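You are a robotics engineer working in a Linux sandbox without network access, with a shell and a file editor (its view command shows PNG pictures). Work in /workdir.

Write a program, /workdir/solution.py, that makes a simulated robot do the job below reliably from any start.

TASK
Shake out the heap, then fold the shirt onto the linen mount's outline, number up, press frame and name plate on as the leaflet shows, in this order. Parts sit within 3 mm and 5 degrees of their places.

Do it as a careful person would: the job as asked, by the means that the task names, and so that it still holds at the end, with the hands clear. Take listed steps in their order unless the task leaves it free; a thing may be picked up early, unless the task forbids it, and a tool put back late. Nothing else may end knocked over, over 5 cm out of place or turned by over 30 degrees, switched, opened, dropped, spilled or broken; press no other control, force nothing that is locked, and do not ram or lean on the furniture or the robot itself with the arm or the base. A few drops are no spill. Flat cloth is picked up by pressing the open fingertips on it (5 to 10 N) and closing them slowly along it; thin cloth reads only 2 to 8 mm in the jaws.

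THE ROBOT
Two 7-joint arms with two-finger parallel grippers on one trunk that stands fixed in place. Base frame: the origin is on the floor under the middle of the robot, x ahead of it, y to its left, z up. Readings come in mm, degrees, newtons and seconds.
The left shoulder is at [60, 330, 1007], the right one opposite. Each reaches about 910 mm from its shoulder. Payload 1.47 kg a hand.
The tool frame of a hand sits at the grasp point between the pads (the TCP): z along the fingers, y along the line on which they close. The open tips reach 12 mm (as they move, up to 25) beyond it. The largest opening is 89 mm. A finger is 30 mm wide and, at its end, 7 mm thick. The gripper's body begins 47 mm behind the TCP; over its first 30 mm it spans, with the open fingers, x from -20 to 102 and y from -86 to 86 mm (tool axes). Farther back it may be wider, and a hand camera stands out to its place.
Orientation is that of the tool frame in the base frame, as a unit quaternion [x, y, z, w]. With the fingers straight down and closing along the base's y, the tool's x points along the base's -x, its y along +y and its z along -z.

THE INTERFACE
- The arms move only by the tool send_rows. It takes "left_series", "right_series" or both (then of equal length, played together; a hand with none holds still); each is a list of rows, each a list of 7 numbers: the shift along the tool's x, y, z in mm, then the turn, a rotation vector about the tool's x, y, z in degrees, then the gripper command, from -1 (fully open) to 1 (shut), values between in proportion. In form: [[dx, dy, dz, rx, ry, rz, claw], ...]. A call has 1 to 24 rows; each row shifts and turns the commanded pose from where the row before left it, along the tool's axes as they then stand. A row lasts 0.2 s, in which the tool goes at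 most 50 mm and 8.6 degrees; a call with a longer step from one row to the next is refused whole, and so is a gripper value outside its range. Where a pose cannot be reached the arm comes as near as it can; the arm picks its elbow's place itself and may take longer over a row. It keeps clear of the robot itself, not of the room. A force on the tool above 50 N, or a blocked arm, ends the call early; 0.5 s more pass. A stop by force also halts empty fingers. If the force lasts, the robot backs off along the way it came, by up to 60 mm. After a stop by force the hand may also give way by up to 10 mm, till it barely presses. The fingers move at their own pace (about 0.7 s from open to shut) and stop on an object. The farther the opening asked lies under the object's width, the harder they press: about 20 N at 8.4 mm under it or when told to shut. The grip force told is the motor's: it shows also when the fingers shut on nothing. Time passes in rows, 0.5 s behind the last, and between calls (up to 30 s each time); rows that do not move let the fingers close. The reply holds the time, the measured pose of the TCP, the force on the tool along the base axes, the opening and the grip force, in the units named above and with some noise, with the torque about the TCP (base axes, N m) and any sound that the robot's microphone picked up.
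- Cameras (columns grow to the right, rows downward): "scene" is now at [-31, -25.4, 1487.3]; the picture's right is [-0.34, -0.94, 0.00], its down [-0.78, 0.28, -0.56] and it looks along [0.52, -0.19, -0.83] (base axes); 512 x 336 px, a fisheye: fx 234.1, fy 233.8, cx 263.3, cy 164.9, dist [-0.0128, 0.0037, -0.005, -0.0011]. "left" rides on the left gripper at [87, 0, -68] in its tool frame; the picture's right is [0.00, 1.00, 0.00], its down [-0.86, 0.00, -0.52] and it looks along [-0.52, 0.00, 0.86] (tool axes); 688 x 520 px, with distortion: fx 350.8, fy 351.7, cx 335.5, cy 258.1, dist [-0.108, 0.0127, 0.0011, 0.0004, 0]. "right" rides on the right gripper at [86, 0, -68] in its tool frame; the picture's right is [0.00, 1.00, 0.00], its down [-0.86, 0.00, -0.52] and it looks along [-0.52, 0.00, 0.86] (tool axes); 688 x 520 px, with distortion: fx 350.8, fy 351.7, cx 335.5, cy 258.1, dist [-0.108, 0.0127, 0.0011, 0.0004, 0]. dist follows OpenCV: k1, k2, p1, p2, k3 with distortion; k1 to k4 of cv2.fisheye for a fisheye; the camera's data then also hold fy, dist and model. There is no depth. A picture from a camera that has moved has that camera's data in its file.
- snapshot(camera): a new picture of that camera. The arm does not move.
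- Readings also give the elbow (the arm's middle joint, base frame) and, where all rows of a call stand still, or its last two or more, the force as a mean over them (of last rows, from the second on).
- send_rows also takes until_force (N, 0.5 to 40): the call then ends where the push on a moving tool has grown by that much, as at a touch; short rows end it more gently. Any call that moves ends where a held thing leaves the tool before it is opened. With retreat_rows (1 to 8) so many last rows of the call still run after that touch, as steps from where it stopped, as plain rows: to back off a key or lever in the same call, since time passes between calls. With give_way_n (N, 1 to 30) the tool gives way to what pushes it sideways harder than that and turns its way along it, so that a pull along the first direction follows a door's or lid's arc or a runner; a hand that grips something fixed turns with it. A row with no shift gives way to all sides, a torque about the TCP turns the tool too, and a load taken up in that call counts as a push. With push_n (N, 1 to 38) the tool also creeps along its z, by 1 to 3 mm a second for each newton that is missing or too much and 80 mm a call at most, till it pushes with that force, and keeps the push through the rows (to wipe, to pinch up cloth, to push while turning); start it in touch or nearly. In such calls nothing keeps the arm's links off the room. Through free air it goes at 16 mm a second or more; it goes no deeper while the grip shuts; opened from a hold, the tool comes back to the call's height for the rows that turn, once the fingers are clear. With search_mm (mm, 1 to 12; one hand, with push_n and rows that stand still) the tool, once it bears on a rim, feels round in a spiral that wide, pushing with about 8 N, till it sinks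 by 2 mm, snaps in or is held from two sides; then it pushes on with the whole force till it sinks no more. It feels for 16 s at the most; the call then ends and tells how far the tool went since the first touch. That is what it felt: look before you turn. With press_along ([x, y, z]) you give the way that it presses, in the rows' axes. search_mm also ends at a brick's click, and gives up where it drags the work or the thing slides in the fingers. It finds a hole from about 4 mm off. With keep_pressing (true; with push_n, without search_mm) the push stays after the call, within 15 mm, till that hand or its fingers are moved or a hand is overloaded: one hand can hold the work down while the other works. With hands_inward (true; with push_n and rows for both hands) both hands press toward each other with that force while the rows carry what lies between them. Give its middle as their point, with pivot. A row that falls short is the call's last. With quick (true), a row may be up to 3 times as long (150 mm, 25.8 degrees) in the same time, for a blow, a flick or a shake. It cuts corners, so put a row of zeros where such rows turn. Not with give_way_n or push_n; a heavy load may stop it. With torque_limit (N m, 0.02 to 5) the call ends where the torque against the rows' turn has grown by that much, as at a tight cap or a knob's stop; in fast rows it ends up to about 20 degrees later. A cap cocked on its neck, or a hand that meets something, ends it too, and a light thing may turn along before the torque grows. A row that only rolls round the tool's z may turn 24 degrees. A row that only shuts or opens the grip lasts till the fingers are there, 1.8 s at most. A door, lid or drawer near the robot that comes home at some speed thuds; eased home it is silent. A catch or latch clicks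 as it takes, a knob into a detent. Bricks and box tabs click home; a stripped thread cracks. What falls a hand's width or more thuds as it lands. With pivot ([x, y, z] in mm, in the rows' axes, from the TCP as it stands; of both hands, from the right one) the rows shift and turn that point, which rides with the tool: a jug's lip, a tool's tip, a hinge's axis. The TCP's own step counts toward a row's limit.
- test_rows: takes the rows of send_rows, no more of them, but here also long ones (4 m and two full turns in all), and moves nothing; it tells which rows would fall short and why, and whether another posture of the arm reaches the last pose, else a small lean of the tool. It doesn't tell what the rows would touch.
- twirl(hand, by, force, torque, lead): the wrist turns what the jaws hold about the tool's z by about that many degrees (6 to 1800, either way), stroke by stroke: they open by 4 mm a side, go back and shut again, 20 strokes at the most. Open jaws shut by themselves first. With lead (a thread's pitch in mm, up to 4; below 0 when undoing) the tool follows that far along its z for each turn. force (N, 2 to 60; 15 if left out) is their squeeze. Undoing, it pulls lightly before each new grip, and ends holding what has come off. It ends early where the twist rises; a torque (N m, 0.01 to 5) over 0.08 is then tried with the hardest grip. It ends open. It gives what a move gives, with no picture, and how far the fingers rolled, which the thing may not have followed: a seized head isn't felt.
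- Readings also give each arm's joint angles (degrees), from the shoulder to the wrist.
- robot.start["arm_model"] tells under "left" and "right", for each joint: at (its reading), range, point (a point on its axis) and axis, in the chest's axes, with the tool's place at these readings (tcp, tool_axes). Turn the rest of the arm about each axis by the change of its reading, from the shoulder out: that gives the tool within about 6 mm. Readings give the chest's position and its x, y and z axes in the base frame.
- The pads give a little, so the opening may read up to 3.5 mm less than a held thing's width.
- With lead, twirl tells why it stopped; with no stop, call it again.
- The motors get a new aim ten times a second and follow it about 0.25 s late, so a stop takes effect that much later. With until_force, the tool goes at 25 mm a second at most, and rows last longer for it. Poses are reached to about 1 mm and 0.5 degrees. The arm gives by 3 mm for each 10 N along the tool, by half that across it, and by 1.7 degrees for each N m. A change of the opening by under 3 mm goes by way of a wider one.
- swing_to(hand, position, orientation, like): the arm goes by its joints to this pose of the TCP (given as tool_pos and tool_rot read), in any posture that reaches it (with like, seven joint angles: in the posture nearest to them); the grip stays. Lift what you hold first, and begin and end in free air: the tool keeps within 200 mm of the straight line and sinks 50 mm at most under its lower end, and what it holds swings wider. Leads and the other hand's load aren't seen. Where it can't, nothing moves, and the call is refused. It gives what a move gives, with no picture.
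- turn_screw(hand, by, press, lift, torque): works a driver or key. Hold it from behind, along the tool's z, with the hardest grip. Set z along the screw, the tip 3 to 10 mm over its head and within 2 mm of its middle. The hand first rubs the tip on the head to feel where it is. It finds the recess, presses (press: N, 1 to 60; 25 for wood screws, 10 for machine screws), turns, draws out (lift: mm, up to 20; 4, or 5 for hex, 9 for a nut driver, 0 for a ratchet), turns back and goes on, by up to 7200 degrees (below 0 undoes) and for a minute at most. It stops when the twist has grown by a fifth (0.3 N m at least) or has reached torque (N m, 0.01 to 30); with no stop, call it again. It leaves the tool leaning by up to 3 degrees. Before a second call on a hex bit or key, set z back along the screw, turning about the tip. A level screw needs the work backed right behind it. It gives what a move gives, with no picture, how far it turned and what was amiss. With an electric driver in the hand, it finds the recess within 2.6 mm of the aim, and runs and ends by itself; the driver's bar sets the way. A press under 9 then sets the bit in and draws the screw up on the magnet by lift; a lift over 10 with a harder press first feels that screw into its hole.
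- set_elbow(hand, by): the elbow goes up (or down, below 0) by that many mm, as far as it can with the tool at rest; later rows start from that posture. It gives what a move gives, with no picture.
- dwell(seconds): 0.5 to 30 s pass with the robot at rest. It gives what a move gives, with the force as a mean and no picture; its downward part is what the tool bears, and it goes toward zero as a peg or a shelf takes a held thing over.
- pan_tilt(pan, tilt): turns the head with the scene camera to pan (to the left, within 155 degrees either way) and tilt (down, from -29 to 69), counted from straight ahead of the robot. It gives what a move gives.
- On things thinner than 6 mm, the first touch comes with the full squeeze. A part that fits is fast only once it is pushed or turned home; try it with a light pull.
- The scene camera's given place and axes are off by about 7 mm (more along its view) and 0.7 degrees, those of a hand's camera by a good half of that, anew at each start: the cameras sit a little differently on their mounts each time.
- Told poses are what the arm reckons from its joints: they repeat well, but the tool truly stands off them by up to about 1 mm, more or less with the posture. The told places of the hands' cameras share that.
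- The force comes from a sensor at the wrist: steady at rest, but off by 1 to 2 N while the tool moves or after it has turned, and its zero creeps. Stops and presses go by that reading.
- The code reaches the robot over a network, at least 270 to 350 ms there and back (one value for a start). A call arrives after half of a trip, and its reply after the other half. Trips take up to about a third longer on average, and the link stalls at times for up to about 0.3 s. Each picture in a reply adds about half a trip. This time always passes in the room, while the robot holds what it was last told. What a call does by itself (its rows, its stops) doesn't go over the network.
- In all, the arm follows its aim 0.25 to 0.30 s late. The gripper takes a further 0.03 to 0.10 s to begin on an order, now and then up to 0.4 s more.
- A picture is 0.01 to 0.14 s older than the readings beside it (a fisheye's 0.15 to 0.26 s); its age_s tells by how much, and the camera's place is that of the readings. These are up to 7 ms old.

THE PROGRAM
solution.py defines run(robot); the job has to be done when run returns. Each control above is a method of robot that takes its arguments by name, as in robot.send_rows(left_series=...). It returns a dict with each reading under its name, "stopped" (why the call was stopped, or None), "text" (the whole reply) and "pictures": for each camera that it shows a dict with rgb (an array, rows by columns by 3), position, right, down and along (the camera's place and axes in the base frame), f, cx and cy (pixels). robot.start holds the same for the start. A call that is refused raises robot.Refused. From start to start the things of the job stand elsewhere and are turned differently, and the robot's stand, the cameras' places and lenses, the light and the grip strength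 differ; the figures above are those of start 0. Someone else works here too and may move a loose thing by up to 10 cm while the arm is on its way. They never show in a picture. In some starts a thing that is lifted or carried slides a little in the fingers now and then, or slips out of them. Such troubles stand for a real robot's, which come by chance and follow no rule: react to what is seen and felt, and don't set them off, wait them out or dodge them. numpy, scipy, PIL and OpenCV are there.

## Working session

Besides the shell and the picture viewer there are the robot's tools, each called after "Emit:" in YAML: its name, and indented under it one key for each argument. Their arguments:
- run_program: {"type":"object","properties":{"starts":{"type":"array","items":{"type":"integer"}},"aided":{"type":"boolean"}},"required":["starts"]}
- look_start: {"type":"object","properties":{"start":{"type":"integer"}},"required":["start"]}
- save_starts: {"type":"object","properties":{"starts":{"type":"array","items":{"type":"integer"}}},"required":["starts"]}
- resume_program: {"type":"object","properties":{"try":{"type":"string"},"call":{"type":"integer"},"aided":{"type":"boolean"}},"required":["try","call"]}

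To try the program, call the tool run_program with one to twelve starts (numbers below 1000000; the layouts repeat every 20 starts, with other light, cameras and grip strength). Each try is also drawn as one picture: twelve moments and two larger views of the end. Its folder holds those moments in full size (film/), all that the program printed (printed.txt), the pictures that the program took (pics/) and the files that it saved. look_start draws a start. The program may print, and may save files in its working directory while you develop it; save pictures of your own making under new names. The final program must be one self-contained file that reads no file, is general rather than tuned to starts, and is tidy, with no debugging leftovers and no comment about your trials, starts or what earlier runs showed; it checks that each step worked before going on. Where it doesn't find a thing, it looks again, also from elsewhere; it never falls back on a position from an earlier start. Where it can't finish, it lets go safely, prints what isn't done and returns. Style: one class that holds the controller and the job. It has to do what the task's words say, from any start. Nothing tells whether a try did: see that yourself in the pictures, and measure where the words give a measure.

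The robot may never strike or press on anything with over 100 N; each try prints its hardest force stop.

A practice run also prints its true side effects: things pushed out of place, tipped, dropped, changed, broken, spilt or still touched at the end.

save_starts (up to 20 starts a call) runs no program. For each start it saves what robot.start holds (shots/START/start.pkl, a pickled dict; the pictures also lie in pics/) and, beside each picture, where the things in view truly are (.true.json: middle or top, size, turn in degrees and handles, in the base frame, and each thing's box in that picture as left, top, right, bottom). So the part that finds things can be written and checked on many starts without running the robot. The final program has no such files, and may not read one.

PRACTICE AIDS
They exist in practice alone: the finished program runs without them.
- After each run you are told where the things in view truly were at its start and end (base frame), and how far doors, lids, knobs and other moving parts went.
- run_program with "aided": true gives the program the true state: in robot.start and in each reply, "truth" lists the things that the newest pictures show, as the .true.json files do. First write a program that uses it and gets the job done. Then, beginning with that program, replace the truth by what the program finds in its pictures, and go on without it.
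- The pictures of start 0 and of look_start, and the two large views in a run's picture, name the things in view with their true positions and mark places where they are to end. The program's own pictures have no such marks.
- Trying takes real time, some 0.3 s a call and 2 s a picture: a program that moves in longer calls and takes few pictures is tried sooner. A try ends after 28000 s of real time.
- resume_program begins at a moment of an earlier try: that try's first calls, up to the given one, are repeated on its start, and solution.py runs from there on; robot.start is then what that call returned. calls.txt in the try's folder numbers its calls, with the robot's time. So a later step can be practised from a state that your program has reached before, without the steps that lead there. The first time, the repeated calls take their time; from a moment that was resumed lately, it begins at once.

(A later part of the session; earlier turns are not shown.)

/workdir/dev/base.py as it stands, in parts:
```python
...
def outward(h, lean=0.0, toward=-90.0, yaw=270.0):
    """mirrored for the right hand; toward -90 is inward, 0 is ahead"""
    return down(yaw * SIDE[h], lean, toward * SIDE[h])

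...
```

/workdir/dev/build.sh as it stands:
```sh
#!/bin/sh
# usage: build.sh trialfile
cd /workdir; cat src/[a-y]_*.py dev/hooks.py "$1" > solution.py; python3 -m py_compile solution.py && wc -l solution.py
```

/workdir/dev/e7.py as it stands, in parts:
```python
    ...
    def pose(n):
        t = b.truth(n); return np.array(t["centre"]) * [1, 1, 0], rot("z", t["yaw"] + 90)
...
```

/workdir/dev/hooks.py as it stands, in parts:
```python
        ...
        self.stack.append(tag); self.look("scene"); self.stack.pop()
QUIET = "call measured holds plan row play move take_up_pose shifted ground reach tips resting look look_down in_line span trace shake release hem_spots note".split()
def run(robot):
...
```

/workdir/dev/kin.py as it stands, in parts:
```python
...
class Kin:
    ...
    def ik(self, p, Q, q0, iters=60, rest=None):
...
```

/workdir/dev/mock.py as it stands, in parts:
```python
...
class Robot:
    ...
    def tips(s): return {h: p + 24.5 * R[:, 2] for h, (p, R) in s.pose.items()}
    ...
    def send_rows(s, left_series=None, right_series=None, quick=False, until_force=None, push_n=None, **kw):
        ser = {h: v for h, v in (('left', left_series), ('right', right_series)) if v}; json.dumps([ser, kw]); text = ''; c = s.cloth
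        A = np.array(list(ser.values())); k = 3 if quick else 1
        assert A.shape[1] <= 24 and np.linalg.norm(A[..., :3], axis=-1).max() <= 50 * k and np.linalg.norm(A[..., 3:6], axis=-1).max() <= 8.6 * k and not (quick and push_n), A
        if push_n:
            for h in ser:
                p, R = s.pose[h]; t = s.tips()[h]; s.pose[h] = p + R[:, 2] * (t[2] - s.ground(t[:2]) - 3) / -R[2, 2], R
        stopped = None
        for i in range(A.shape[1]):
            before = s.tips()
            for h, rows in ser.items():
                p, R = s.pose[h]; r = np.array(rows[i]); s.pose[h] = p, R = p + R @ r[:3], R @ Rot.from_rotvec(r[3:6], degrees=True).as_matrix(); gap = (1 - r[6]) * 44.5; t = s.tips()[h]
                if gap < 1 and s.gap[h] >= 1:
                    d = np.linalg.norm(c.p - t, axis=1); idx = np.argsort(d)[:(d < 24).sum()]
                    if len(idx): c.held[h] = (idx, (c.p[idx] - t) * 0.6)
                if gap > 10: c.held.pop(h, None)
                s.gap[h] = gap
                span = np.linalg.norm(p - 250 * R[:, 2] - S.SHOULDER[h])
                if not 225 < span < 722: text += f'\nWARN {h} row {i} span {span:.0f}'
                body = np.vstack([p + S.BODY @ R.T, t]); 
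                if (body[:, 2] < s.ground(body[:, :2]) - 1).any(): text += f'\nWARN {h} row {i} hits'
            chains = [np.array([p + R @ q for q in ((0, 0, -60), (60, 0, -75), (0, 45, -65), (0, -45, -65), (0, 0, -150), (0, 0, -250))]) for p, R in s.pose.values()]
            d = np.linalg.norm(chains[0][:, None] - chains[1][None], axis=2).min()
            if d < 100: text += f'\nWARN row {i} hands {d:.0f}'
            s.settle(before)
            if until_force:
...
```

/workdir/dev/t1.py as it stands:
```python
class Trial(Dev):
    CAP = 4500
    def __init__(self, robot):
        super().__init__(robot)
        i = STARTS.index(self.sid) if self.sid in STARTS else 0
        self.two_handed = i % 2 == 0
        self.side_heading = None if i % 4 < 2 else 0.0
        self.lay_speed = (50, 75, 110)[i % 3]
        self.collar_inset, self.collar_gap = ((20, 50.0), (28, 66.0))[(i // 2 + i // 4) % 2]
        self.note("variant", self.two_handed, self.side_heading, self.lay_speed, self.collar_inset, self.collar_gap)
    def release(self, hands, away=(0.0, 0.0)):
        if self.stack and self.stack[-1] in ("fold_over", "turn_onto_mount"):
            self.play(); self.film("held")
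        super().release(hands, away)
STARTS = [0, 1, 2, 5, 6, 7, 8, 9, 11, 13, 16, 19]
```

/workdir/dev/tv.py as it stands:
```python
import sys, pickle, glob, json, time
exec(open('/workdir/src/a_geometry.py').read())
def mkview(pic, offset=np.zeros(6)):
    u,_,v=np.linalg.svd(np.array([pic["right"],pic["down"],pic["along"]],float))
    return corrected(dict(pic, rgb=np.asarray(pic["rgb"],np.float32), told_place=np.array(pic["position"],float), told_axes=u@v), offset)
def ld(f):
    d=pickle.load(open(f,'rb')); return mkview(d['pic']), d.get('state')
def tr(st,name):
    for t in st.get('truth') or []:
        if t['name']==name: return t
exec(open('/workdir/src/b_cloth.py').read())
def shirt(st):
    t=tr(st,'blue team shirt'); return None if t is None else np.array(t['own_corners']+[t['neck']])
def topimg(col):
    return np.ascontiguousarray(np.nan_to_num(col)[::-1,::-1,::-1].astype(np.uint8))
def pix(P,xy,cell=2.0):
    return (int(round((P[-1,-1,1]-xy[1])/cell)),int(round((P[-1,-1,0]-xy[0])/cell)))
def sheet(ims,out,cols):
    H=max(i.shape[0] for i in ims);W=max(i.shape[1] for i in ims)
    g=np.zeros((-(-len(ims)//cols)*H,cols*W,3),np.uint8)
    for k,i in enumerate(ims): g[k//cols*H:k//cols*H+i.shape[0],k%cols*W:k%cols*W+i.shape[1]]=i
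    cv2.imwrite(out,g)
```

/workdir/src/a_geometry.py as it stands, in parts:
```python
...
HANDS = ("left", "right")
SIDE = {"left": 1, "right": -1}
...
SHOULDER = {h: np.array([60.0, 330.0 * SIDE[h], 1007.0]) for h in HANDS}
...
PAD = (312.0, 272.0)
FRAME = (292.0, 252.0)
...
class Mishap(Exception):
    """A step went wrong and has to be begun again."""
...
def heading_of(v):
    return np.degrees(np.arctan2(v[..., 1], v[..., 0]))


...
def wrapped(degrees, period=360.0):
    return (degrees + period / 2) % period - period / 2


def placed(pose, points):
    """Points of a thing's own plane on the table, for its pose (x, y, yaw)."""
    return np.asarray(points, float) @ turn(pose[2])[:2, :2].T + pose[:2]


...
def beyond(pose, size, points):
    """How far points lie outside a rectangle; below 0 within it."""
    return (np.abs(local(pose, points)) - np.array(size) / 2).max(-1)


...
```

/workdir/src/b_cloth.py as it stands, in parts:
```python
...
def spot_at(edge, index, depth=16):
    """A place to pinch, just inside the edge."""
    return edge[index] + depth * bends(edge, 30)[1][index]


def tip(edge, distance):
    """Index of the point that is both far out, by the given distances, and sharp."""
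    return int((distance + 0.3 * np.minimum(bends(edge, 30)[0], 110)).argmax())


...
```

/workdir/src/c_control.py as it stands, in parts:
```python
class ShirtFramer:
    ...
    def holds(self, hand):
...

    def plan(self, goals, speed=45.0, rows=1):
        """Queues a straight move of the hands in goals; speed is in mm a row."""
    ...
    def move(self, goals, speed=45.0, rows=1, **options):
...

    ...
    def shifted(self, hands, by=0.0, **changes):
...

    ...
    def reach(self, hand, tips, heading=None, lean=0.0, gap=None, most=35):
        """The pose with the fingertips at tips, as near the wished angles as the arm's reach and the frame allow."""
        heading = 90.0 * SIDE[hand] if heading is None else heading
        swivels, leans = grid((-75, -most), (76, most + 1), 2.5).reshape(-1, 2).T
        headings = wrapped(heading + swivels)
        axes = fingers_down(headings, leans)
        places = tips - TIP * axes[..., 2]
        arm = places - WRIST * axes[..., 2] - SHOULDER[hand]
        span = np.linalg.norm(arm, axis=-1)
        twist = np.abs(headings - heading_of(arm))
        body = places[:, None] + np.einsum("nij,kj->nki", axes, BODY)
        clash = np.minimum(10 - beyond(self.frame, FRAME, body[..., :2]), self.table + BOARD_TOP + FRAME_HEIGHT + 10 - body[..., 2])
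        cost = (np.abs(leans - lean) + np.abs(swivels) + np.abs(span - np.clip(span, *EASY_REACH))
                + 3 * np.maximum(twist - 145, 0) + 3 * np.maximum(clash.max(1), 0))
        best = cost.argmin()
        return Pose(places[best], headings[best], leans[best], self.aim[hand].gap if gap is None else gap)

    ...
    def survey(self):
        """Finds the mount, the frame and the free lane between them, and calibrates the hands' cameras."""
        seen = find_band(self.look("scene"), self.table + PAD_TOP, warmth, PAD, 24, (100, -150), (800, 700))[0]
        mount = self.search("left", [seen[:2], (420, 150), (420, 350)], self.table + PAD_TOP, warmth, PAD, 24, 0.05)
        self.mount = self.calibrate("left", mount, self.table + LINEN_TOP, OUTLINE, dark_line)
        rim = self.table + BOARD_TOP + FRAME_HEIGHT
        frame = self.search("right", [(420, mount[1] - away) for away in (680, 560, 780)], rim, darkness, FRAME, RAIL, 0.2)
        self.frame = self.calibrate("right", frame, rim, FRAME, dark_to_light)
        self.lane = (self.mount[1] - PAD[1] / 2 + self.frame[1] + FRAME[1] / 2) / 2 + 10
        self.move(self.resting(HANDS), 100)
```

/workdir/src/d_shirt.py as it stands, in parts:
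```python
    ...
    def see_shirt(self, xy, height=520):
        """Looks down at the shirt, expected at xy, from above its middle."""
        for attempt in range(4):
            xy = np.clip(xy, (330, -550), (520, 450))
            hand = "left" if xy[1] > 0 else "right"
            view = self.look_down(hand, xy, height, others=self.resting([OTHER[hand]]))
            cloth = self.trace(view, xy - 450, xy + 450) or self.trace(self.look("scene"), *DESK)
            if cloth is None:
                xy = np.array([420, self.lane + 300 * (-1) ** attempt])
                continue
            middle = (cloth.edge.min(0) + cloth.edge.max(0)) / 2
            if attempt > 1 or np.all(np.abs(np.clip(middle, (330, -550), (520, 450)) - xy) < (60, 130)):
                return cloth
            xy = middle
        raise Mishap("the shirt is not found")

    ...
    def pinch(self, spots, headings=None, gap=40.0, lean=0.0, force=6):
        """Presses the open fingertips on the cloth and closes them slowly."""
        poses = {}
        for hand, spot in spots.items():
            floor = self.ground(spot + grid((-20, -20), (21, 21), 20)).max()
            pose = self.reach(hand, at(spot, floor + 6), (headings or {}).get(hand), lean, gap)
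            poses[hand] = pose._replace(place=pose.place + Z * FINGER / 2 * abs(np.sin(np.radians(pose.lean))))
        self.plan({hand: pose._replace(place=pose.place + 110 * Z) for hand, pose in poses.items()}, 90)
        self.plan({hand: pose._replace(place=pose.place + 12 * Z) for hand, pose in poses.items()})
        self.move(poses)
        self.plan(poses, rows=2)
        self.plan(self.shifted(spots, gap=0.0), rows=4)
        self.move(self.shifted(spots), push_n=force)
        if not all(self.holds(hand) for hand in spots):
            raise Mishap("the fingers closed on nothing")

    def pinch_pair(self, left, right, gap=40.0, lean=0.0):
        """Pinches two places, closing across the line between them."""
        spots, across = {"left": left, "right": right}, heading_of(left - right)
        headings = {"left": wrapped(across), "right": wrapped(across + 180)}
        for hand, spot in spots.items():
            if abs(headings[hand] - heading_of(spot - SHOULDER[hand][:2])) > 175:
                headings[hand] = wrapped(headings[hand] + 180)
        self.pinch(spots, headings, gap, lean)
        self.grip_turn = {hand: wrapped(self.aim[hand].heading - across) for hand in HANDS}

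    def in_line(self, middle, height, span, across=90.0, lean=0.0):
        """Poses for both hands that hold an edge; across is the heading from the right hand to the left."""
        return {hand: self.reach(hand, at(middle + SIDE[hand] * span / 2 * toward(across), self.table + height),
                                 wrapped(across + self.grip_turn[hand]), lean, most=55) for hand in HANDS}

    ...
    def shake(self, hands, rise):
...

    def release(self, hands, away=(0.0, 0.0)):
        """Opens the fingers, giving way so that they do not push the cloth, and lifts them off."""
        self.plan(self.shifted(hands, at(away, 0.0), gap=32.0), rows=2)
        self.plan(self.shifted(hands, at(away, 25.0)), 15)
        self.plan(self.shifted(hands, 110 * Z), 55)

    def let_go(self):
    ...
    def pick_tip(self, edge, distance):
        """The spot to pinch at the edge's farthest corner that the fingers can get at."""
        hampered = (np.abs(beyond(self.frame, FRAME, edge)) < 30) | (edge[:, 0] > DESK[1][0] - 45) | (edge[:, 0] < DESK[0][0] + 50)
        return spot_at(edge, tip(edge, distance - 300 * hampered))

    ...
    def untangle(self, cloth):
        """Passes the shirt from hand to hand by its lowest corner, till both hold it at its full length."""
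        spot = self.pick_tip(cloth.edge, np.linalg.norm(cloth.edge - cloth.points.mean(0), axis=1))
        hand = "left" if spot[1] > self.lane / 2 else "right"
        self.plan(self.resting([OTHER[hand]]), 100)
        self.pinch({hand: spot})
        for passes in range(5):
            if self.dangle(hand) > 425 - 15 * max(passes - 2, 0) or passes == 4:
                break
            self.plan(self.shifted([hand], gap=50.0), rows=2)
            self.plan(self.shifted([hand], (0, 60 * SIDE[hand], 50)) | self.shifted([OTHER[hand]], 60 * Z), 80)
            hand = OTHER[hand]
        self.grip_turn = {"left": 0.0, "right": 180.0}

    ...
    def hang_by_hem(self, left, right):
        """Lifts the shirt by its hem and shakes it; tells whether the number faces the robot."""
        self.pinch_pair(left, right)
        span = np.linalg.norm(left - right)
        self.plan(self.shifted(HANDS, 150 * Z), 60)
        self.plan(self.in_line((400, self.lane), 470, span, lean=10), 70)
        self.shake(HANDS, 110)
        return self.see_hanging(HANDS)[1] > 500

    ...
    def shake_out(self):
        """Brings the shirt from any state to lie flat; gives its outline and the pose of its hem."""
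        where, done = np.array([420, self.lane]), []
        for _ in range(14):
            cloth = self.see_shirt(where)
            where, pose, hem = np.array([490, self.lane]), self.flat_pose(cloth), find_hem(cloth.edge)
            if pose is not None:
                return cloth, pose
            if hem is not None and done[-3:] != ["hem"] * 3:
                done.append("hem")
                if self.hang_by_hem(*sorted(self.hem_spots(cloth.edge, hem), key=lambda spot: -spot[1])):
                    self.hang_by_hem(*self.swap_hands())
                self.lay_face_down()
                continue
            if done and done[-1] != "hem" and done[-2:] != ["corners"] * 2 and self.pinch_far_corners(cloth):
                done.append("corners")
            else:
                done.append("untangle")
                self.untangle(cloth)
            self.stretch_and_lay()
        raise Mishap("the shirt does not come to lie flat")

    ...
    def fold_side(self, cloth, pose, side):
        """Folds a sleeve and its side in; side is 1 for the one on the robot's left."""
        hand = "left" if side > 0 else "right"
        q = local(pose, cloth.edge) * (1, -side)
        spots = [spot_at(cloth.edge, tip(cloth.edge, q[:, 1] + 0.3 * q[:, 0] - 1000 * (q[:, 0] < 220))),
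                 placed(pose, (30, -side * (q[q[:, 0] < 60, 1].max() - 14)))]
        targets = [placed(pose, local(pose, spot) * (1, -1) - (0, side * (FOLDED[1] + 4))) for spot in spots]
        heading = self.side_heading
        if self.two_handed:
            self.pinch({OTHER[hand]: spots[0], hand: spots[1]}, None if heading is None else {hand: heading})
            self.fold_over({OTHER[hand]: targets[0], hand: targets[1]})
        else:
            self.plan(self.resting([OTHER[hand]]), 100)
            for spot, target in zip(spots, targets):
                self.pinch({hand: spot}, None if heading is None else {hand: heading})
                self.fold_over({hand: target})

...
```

View /tmp/a.png

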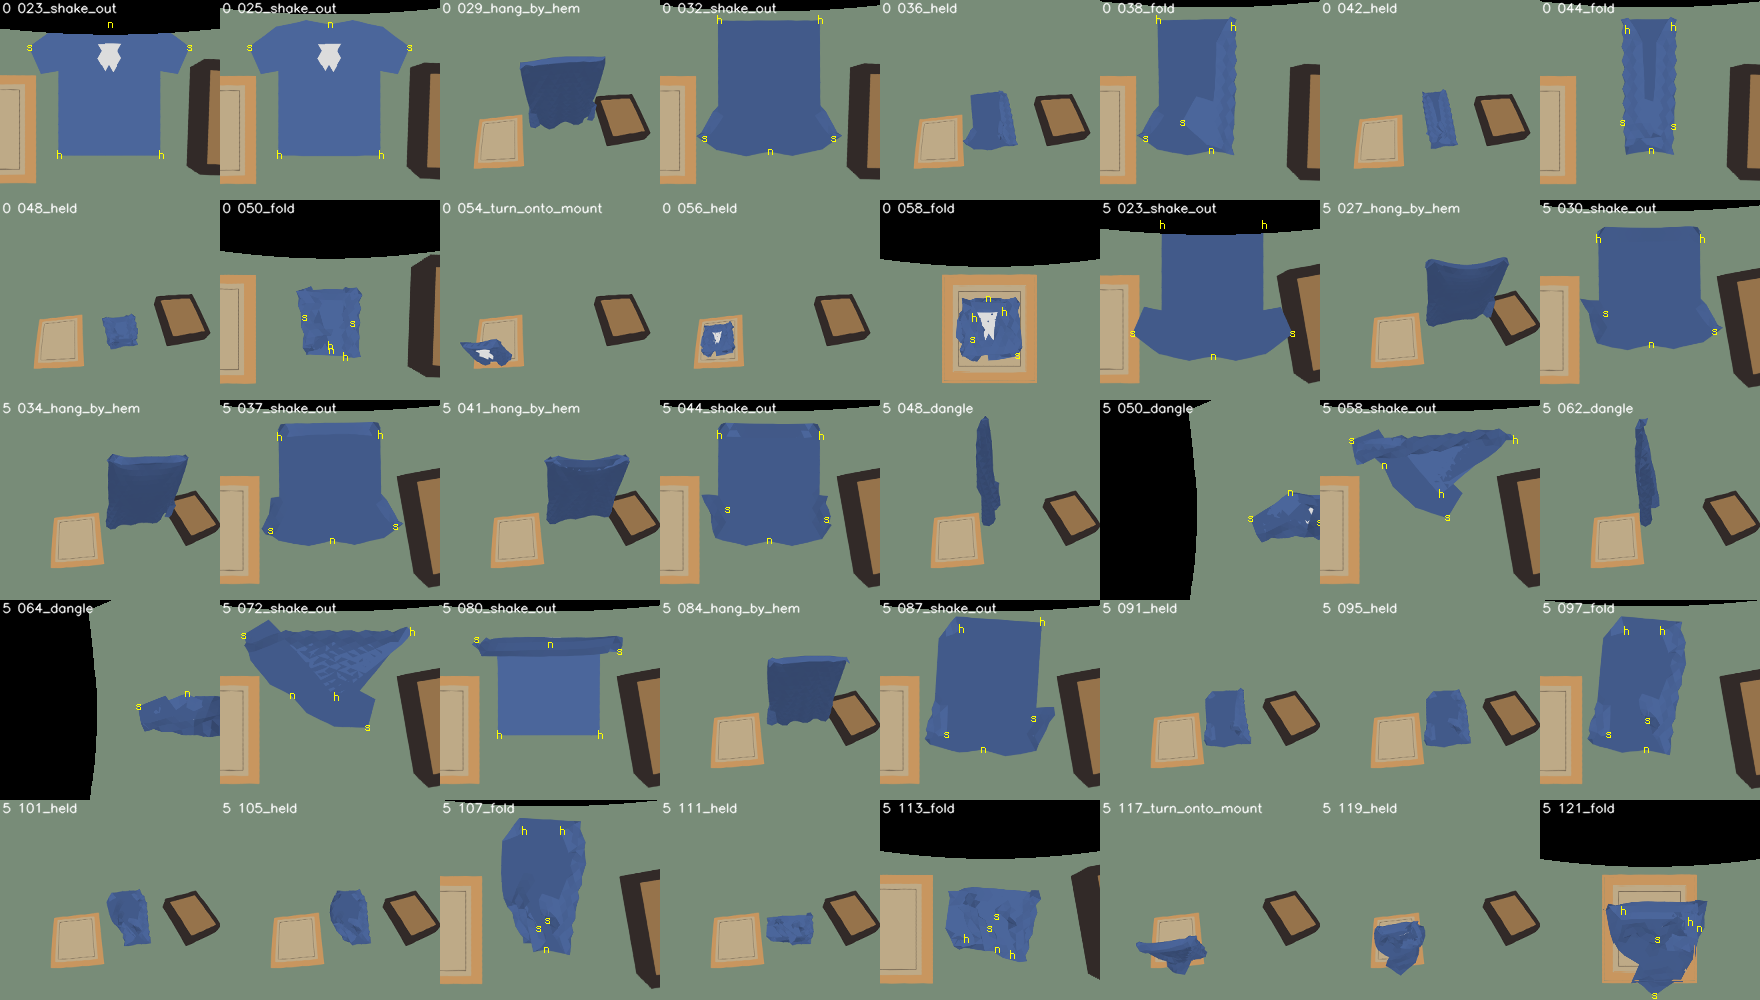

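```bash
cd /workdir; python3 - <<'E'
def sub(f,a,b):
    s=open(f).read(); assert a in s,a; open(f,'w').write(s.replace(a,b))
f='src/c_control.py'
sub(f,'''        self.lane = (self.mount[1] - PAD[1] / 2 + self.frame[1] + FRAME[1] / 2) / 2 + 10
''','''        pad, wall = self.mount[1] - PAD[1] / 2, placed(self.frame, np.multiply(FRAME, [(0.5, 0.5), (-0.5, 0.5)]))[:, 1].max()
        self.lane = max((pad + wall) / 2, min(wall + 235, pad - 170))
''')
f='src/d_shirt.py'
sub(f,'''            if attempt > 1 or np.all(np.abs(np.clip(middle, (330, -550), (520, 450)) - xy) < (60, 130)):
''','''            if cloth.edge[:, 0].max() > xy[0] + 0.44 * height:
                middle[0] = max(middle[0], xy[0] + 61)
            if attempt > 1 or np.all(np.abs(np.clip(middle, (330, -550), (520, 450)) - xy) < (60, 130)):
''')
sub(f,'''        self.move(poses)
        self.plan(poses, rows=2)
        self.plan(self.shifted(spots, gap=0.0), rows=4)
        self.move(self.shifted(spots), push_n=force)
        if not all(self.holds(hand) for hand in spots):
            raise Mishap("the fingers closed on nothing")
''','''        for _ in range(2):
            self.move(poses)
            self.plan(poses, rows=2)
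            self.plan(self.shifted(poses, gap=0.0), rows=4)
            self.move(self.shifted(poses), push_n=force)
            poses = {hand: pose._replace(gap=gap + 25) for hand, pose in poses.items() if not self.holds(hand)}
            if not poses:
                return
            self.plan(self.shifted(poses, 20 * Z))
            self.plan(self.shifted(poses, gap=gap + 25), rows=3)
        raise Mishap("the fingers closed on nothing")
''')
sub(f,'''        self.plan(self.shifted(hands, 110 * Z), 55)
''','''        self.plan({hand: self.reach(hand, self.tips(hand) + 110 * Z, *self.aim[hand][1:3], most=55) for hand in hands}, 55)
''')
sub(f,'''        self.plan(self.in_line((400, self.lane), 470, span, lean=10), 70)
        self.shake(HANDS, 110)
''','''        self.plan(self.in_line((360, self.lane), 530, span, lean=10), 70)
        self.shake(HANDS, -100)
''')
sub(f,"spot_at(cloth.edge, tip(cloth.edge, q[:, 1] + 0.3 * q[:, 0] - 1000 * (q[:, 0] < 220)))","self.pick_tip(cloth.edge, q[:, 1] + 0.3 * q[:, 0] - 1000 * (q[:, 0] < 220))")
sub(f,"(np.abs(beyond(self.frame, FRAME, edge)) < 30)","(np.abs(beyond(self.frame, FRAME, edge)) < 15)")
sub(f,"where, done = np.array([420, self.lane]), []","where, done = np.array([440, self.lane]), []")
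sub('dev/hooks.py','QUIET = "','QUIET = "pick_tip ')
E
dev/build.sh dev/t1.py; export OMP_NUM_THREADS=1 OPENBLAS_NUM_THREADS=1; (python3 dev/mock.py 16 down; python3 dev/mock.py 13 heap) > /tmp/m0.txt 2>&1 & (python3 dev/mock.py 6 down; python3 dev/mock.py 9 heap) > /tmp/m5.txt 2>&1; wait; cat /tmp/m0.txt; echo; cat /tmp/m5.txt; for s in 16 6; do grep -v "^         [lr] \|#\| pic " /tmp/mock/m_start$s/log.txt | cut -c1-170 | sed -n 12,40p; done; grep -h "!\|Error" /tmp/mock/*/log.txt; python3 dev/sheet.py /tmp/a.png 9 3.3 $(for s in 16 6 13 9; do ls /tmp/mock/m_start$s/p*.pkl | tail -n +10 | grep -v held | head -18; done)
```

```text
903 solution.py
45 |WARN right row 9 span 728|WARN right row 10 span 743|WARN right row 11 span 759|WARN right row 12 span 777|WARN right row 13 span 794|WARN right row 14 span 811|WARN right row 15 span 826|WARN right 
51 |WARN right row 0 span 803|WARN right row 1 span 778|WARN right row 2 span 749|WARN right ik 926 104
54 |WARN right ik 1110 79
58 |WARN right ik 893 80
60 |WARN right ik 889 77
64 |WARN right ik 962 103
70 |WARN right ik 1071 118
72 |WARN right ik 858 123
75 |WARN right ik 391 132
77 |WARN right ik 135 154
80 |WARN right ik 123 151
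88 |WARN right ik 1 70
94 |WARN right ik 1 73
96 |WARN right ik 3 172
102 |WARN left ik 0 26|WARN right ik 4 167
104 |WARN left ik 0 26|WARN right ik 2 158

44 |WARN right ik 1 70
50 |WARN right ik 1 72
52 |WARN right ik 2 172
55 |WARN right ik 3 165
58 |WARN right ik 1 157
295 |WARN right ik 8 98
301 |WARN right ik 55 3
304 |WARN right ik 223 69
308 |WARN right ik 694 135
310 |WARN right ik 67 12
314 |WARN right ik 878 45
320 |WARN right ik 88 18
323 |WARN right ik 143 33
326 |WARN right row 8 hits|WARN right ik 295 29
328 |WARN right row 0 hits|WARN right row 1 hits|WARN right row 2 hits|WARN right row 3 hits|WARN right row 4 hits|WARN right row 5 hits|WARN right row 6 hits|WARN right ik 293 29
331 |WARN right ik 229 30
335 |WARN right ik 74 12
337 |WARN right ik 74 12
339 |WARN right ik 87 13
343 |WARN right ik 121 23
347 |WARN right ik 194 31
363 |WARN right ik 121 23
367 |WARN right ik 87 10
369 |WARN right ik 89 10
373 |WARN right ik 283 36
377 |WARN right ik 551 42
380 |WARN right ik 371 37
382 |WARN right ik 288 34
388 |WARN right ik 460 40
391 |WARN right ik 17 3
396 |WARN right ik 624 30
  < calibrate = [421.0, -324.1, -7.0]
 > shake_out() 
  > see_shirt([440.0, 43.0]) 
  < see_shirt = Cloth(A=1389,print=0)
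  > flat_pose(Cloth(A=1389,print=0)) 
  > hang_by_hem([315.0, 131.2],[314.7, -132.9]) 
   > pinch_pair([315.0, 131.2],[314.7, -132.9]) 
    > pinch({left:[315.0, 131.2],right:[314.7, -132.9]},{left:89.9,right:-90.1},40.0,0.0) 
   > see_hanging((left,right)) 
   < see_hanging = (411.0,3888)
  < hang_by_hem = True
  > swap_hands() 
   > see_shirt([450.0, 163.0]) 
         TEXT WARN right row 9 span 728 | WARN right row 10 span 743 | WARN right row 11 span 759 | WARN right row 12 span 777 | WARN right row 13 span 794 | WARN right r
         TEXT WARN right row 0 span 803 | WARN right row 1 span 778 | WARN right row 2 span 749 | WARN right ik 926 104
         TEXT WARN right ik 1110 79
   < see_shirt = Cloth(A=937,print=80)
  < swap_hands = ([308.8, 42.8],[554.2, 29.7])
  > hang_by_hem([308.8, 42.8],[554.2, 29.7]) 
   > pinch_pair([308.8, 42.8],[554.2, 29.7]) 
    > pinch({left:[308.8, 42.8],right:[554.2, 29.7]},{left:-3.1,right:-3.1},40.0,0.0) 
         TEXT WARN right ik 893 80
         TEXT WARN right ik 889 77
         TEXT WARN right ik 962 103
   > see_hanging((left,right)) 
   < see_hanging = (417.0,72)
  < hang_by_hem = False
  > lay_face_down() 
  > see_shirt([490.0, 43.0]) 
  < calibrate = [406.0, -532.0, -2.0]
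 > shake_out() 
  > see_shirt([440.0, -166.1]) 
  < see_shirt = Cloth(A=1388,print=0)
  > flat_pose(Cloth(A=1388,print=0)) 
  > hang_by_hem([317.2, -68.7],[318.0, -334.1]) 
   > pinch_pair([317.2, -68.7],[318.0, -334.1]) 
    > pinch({left:[317.2, -68.7],right:[318.0, -334.1]},{left:90.2,right:-89.8},40.0,0.0) 
   > see_hanging((left,right)) 
   < see_hanging = (414.0,3591)
  < hang_by_hem = True
  > swap_hands() 
   > see_shirt([450.0, -37.0]) 
         TEXT WARN right ik 1 70
         TEXT WARN right ik 1 72
         TEXT WARN right ik 2 172
   < see_shirt = Cloth(A=975,print=12)
  < swap_hands = ([319.7, -170.3],[584.5, -171.6])
  > hang_by_hem([319.7, -170.3],[584.5, -171.6]) 
   > pinch_pair([319.7, -170.3],[584.5, -171.6]) 
    > pinch({left:[319.7, -170.3],right:[584.5, -171.6]},{left:-0.3,right:-0.3},40.0,0.0) 
         TEXT WARN right ik 3 165
         TEXT WARN right ik 1 157
   > see_hanging((left,right)) 
   < see_hanging = (414.0,0)
  < hang_by_hem = False
  > lay_face_down() 
  > see_shirt([490.0, -166.1]) 
  < see_shirt = Cloth(A=1272,print=0)
```

View /tmp/a.png

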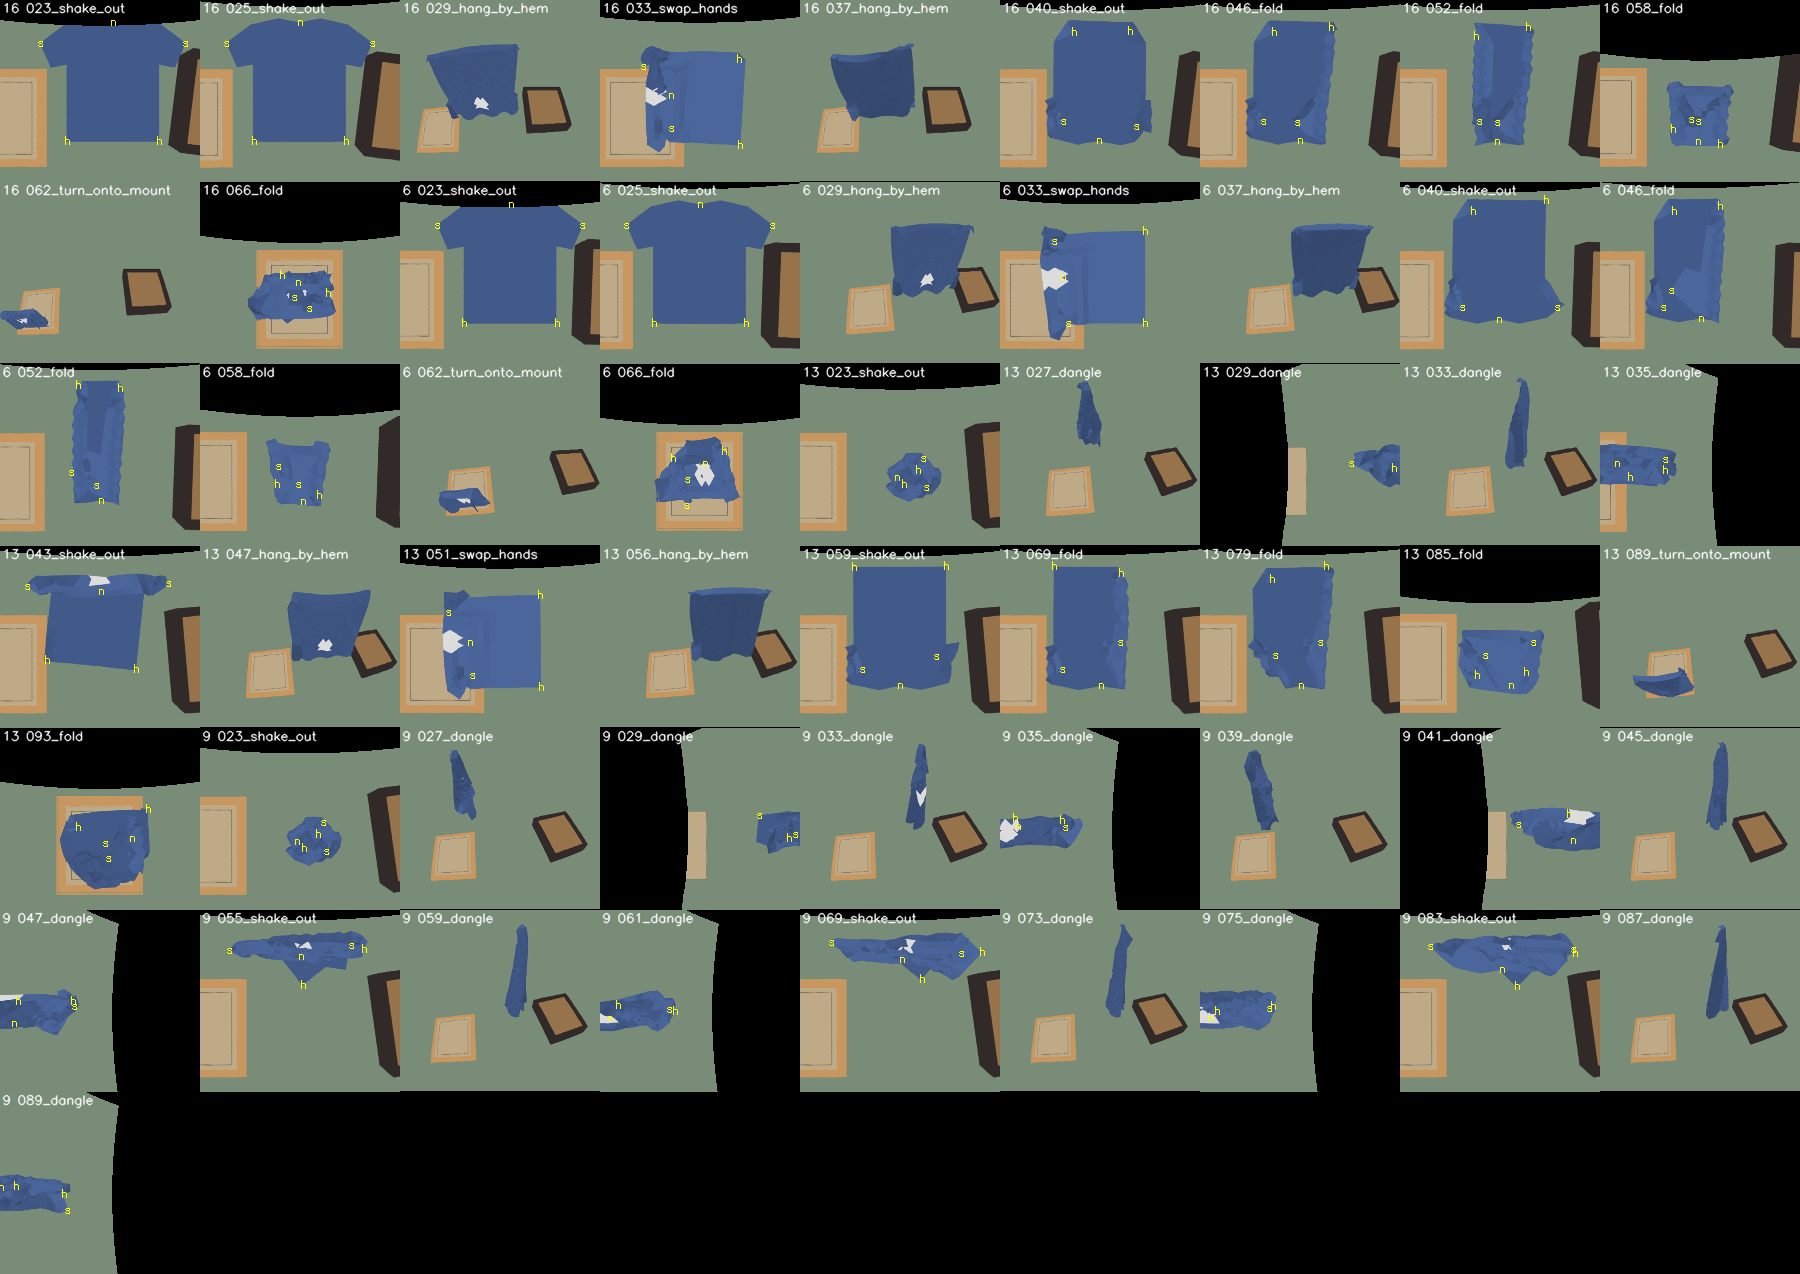

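```bash
cd /workdir; cat > dev/sub.py <<'E'
def sub(f,a,b,count=1):
    f=f if '/' in f else __import__('glob').glob('/workdir/src/'+f+'_*.py')[0]
    s=open(f).read(); assert s.count(a)>=1,a; assert count!=1 or s.count(a)==1,('many',a); open(f,'w').write(s.replace(a,b))
E
python3 - <<'E'
exec(open('dev/sub.py').read())
sub('c',"headings = wrapped(heading + swivels)","headings = heading + swivels")
sub('d','''        headings = {"left": wrapped(across), "right": wrapped(across + 180)}
        for hand, spot in spots.items():
            if abs(headings[hand] - heading_of(spot - SHOULDER[hand][:2])) > 175:
                headings[hand] = wrapped(headings[hand] + 180)
        self.pinch(spots, headings, gap, lean)
        self.grip_turn = {hand: wrapped(self.aim[hand].heading - across) for hand in HANDS}
''','''        outward = {"left": across, "right": across - 180}
        headings = {hand: outward[hand] - 180 * SIDE[hand] * (outward[hand] * SIDE[hand] > 150) for hand in HANDS}
        self.pinch(spots, headings, gap, lean)
        self.grip_turn = {hand: self.aim[hand].heading - across for hand in HANDS}
''')
sub('d','spots, across = {"left": left, "right": right}, heading_of(left - right)','spots, across = {"left": left, "right": right}, 90 + wrapped(heading_of(left - right) - 90)')
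sub('d',"wrapped(across + self.grip_turn[hand]), lean","across + self.grip_turn[hand], lean")
sub('d','{"left": 0.0, "right": 180.0}','{"left": 0.0, "right": -180.0}')
sub('dev/mock.py','''        for h in ser:
            s.q[h], e, a = s.kin[h].ik(*s.pose[h], s.q[h], rest=np.array([10, -20, 0, 110, 0, 90, 0.]))
            if e > 3 or a > 2: text += f'\\nWARN {h} ik {e:.0f} {a:.0f}'
''','')
sub('dev/mock.py','''                span = np.linalg.norm(p - 250''','''                s.q[h], e, a = s.kin[h].ik(p, R, s.q[h], iters=19, rest=np.array([10, -20, 0, 110, 0, 90, 0.]))
                if e > 4 or a > 2: text += f'\\nWARN {h} row {i} ik {e:.0f} {a:.0f}'
                span = np.linalg.norm(p - 250''')
E
dev/build.sh dev/t1.py; export OMP_NUM_THREADS=1 OPENBLAS_NUM_THREADS=1; (python3 dev/mock.py 16 down; python3 dev/mock.py 13 heap) > /tmp/m0.txt 2>&1 & (python3 dev/mock.py 6 down; python3 dev/mock.py 2 heap) > /tmp/m5.txt 2>&1; wait; cat /tmp/m0.txt; echo; cat /tmp/m5.txt; grep -h "!\|Error" /tmp/mock/*/log.txt; grep -A14 "> swap_hands" /tmp/mock/m_start16/log.txt | cut -c1-150;  grep -A22 "> swap_hands" /tmp/mock/m_start6/log.txt | cut -c1-150
```

```text
901 solution.py

  > swap_hands() 
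   > see_shirt([450.0, 163.0]) 
      #30 send_rows 24 {quick:True} t=45.4 real=5
         l [505, 81, 1019] h0 l-18 e[0.0, -0.0, 0.0] F[0, 0, 0] g54.8/0 q[26, 1, 5, 109, -4, 64, 32] el[0, 0, 0]
         r [351, -135, 1000] h-90 l0 e[-0.0, 0.0, 0.0] F[0, 0, 0] g37.2/0 q[17, -25, 15, 135, 7, 70, 118] el[0, 0, 0]
      #31 send_rows 5 {quick:True} t=47.2 real=6
         l [388, 163, 1168] h0 l-18 e[0.0, -0.0, 0.0] F[0, 0, 0] g89.0/0 q[13, -33, 13, 118, -1, 78, 25] el[0, 0, 0]
         r [400, -378, 1120] h-90 l0 e[-0.0, 0.0, 0.0] F[0, 0, 0] g45.0/0 q[-12, -25, 3, 116, 1, 89, 81] el[0, 0, 0]
      pic p032_swap_hands_l [[296, 24, 742], [601, 19, 742], [315, 295, 769], [536, 324, 742], [460, 263, 769]] {}
   < see_shirt = Cloth(A=916,print=12)
  < swap_hands = ([316.2, 39.0],[580.3, 34.2])
  > hang_by_hem([316.2, 39.0],[580.3, 34.2]) 
   > pinch_pair([316.2, 39.0],[580.3, 34.2]) 
    > pinch({left:[316.2, 39.0],right:[580.3, 34.2]},{left:-1.0,right:-1.0},40.0,0.0) 
      #33 send_rows 10 {quick:True} t=50.4 real=6
  > swap_hands() 
   > see_shirt([450.0, -37.0]) 
      #30 send_rows 24 {quick:True} t=44.2 real=4
         l [527, -33, 976] h90 l0 e[0.0, -0.0, 0.0] F[0, 0, 0] g35.714285714285715/0 q[44, 20, -4, 90, -7, 66, 67] el[0, 0, 0]
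         r [338, -134, 991] h0 l-18 e[0.0, 0.0, 0.0] F[0, 0, 0] g48.285714285714285/0 q[-2, -30, 34, 136, 12, 72, 102] el[0, 0, 0]
      #31 send_rows 7 {quick:True} t=46.4 real=4
         l [400, 317, 1120] h90 l0 e[0.0, -0.0, 0.0] F[0, 0, 0] g45.0/0 q[-6, -26, 6, 116, 3, 89, 89] el[0, 0, 0]
         r [388, -37, 1168] h0 l-18 e[0.0, -0.0, 0.0] F[0, 0, 0] g89.0/0 q[15, -18, 27, 105, -4, 78, 42] el[0, 0, 0]
      pic p032_swap_hands_r [[298, -178, 742], [602, -179, 742], [299, 86, 769], [550, 121, 742], [453, 52, 769]] {}
   < see_shirt = Cloth(A=953,print=12)
  < swap_hands = ([317.3, -161.4],[582.7, -163.4])
  > hang_by_hem([317.3, -161.4],[582.7, -163.4]) 
   > pinch_pair([317.3, -161.4],[582.7, -163.4]) 
    > pinch({left:[317.3, -161.4],right:[582.7, -163.4]},{left:-0.4,right:-0.4},40.0,0.0) 
      #33 send_rows 11 {quick:True} t=49.8 real=4
         l [317, -161, 770] h-0 l0 e[-0.0, 0.0, 0.0] F[0, 0, 0] g40.0/0 q[54, 32, 9, 108, -7, 40, 67] el[0, 0, 0]
         r [583, -163, 770] h-0 l0 e[-0.0, 0.0, 0.0] F[0, 0, 0] g40.0/0 q[18, 31, 0, 110, 0, 40, 18] el[0, 0, 0]
      #34 send_rows 7 {push_n:6} t=52.0 real=5
         l [317, -161, 768] h-0 l0 e[0.0, 0.0, -3.0] F[0, 0, 0] g5.0/0 q[58, 32, 5, 108, -4, 40, 65] el[0, 0, 0]
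         r [583, -163, 768] h-0 l0 e[0.0, 0.0, -3.0] F[0, 0, 0] g5.0/0 q[19, 31, -1, 110, 1, 39, 18] el[0, 0, 0]
      #35 send_rows 17 {quick:True} t=56.2 real=6
         l [360, -31, 1294] h-90 l-5 e[0.0, -0.0, -0.0] F[0, 0, 0] g5.0/0 q[41, 25, 18, 25, -6, 127, -36] el[0, 0, 0]
         r [360, -303, 1294] h-90 l10 e[0.0, 0.0, 0.0] F[0, 0, 0] g5.0/0 q[-8, -17, 2, 78, 12, 120, 90] el[0, 0, 0]
```

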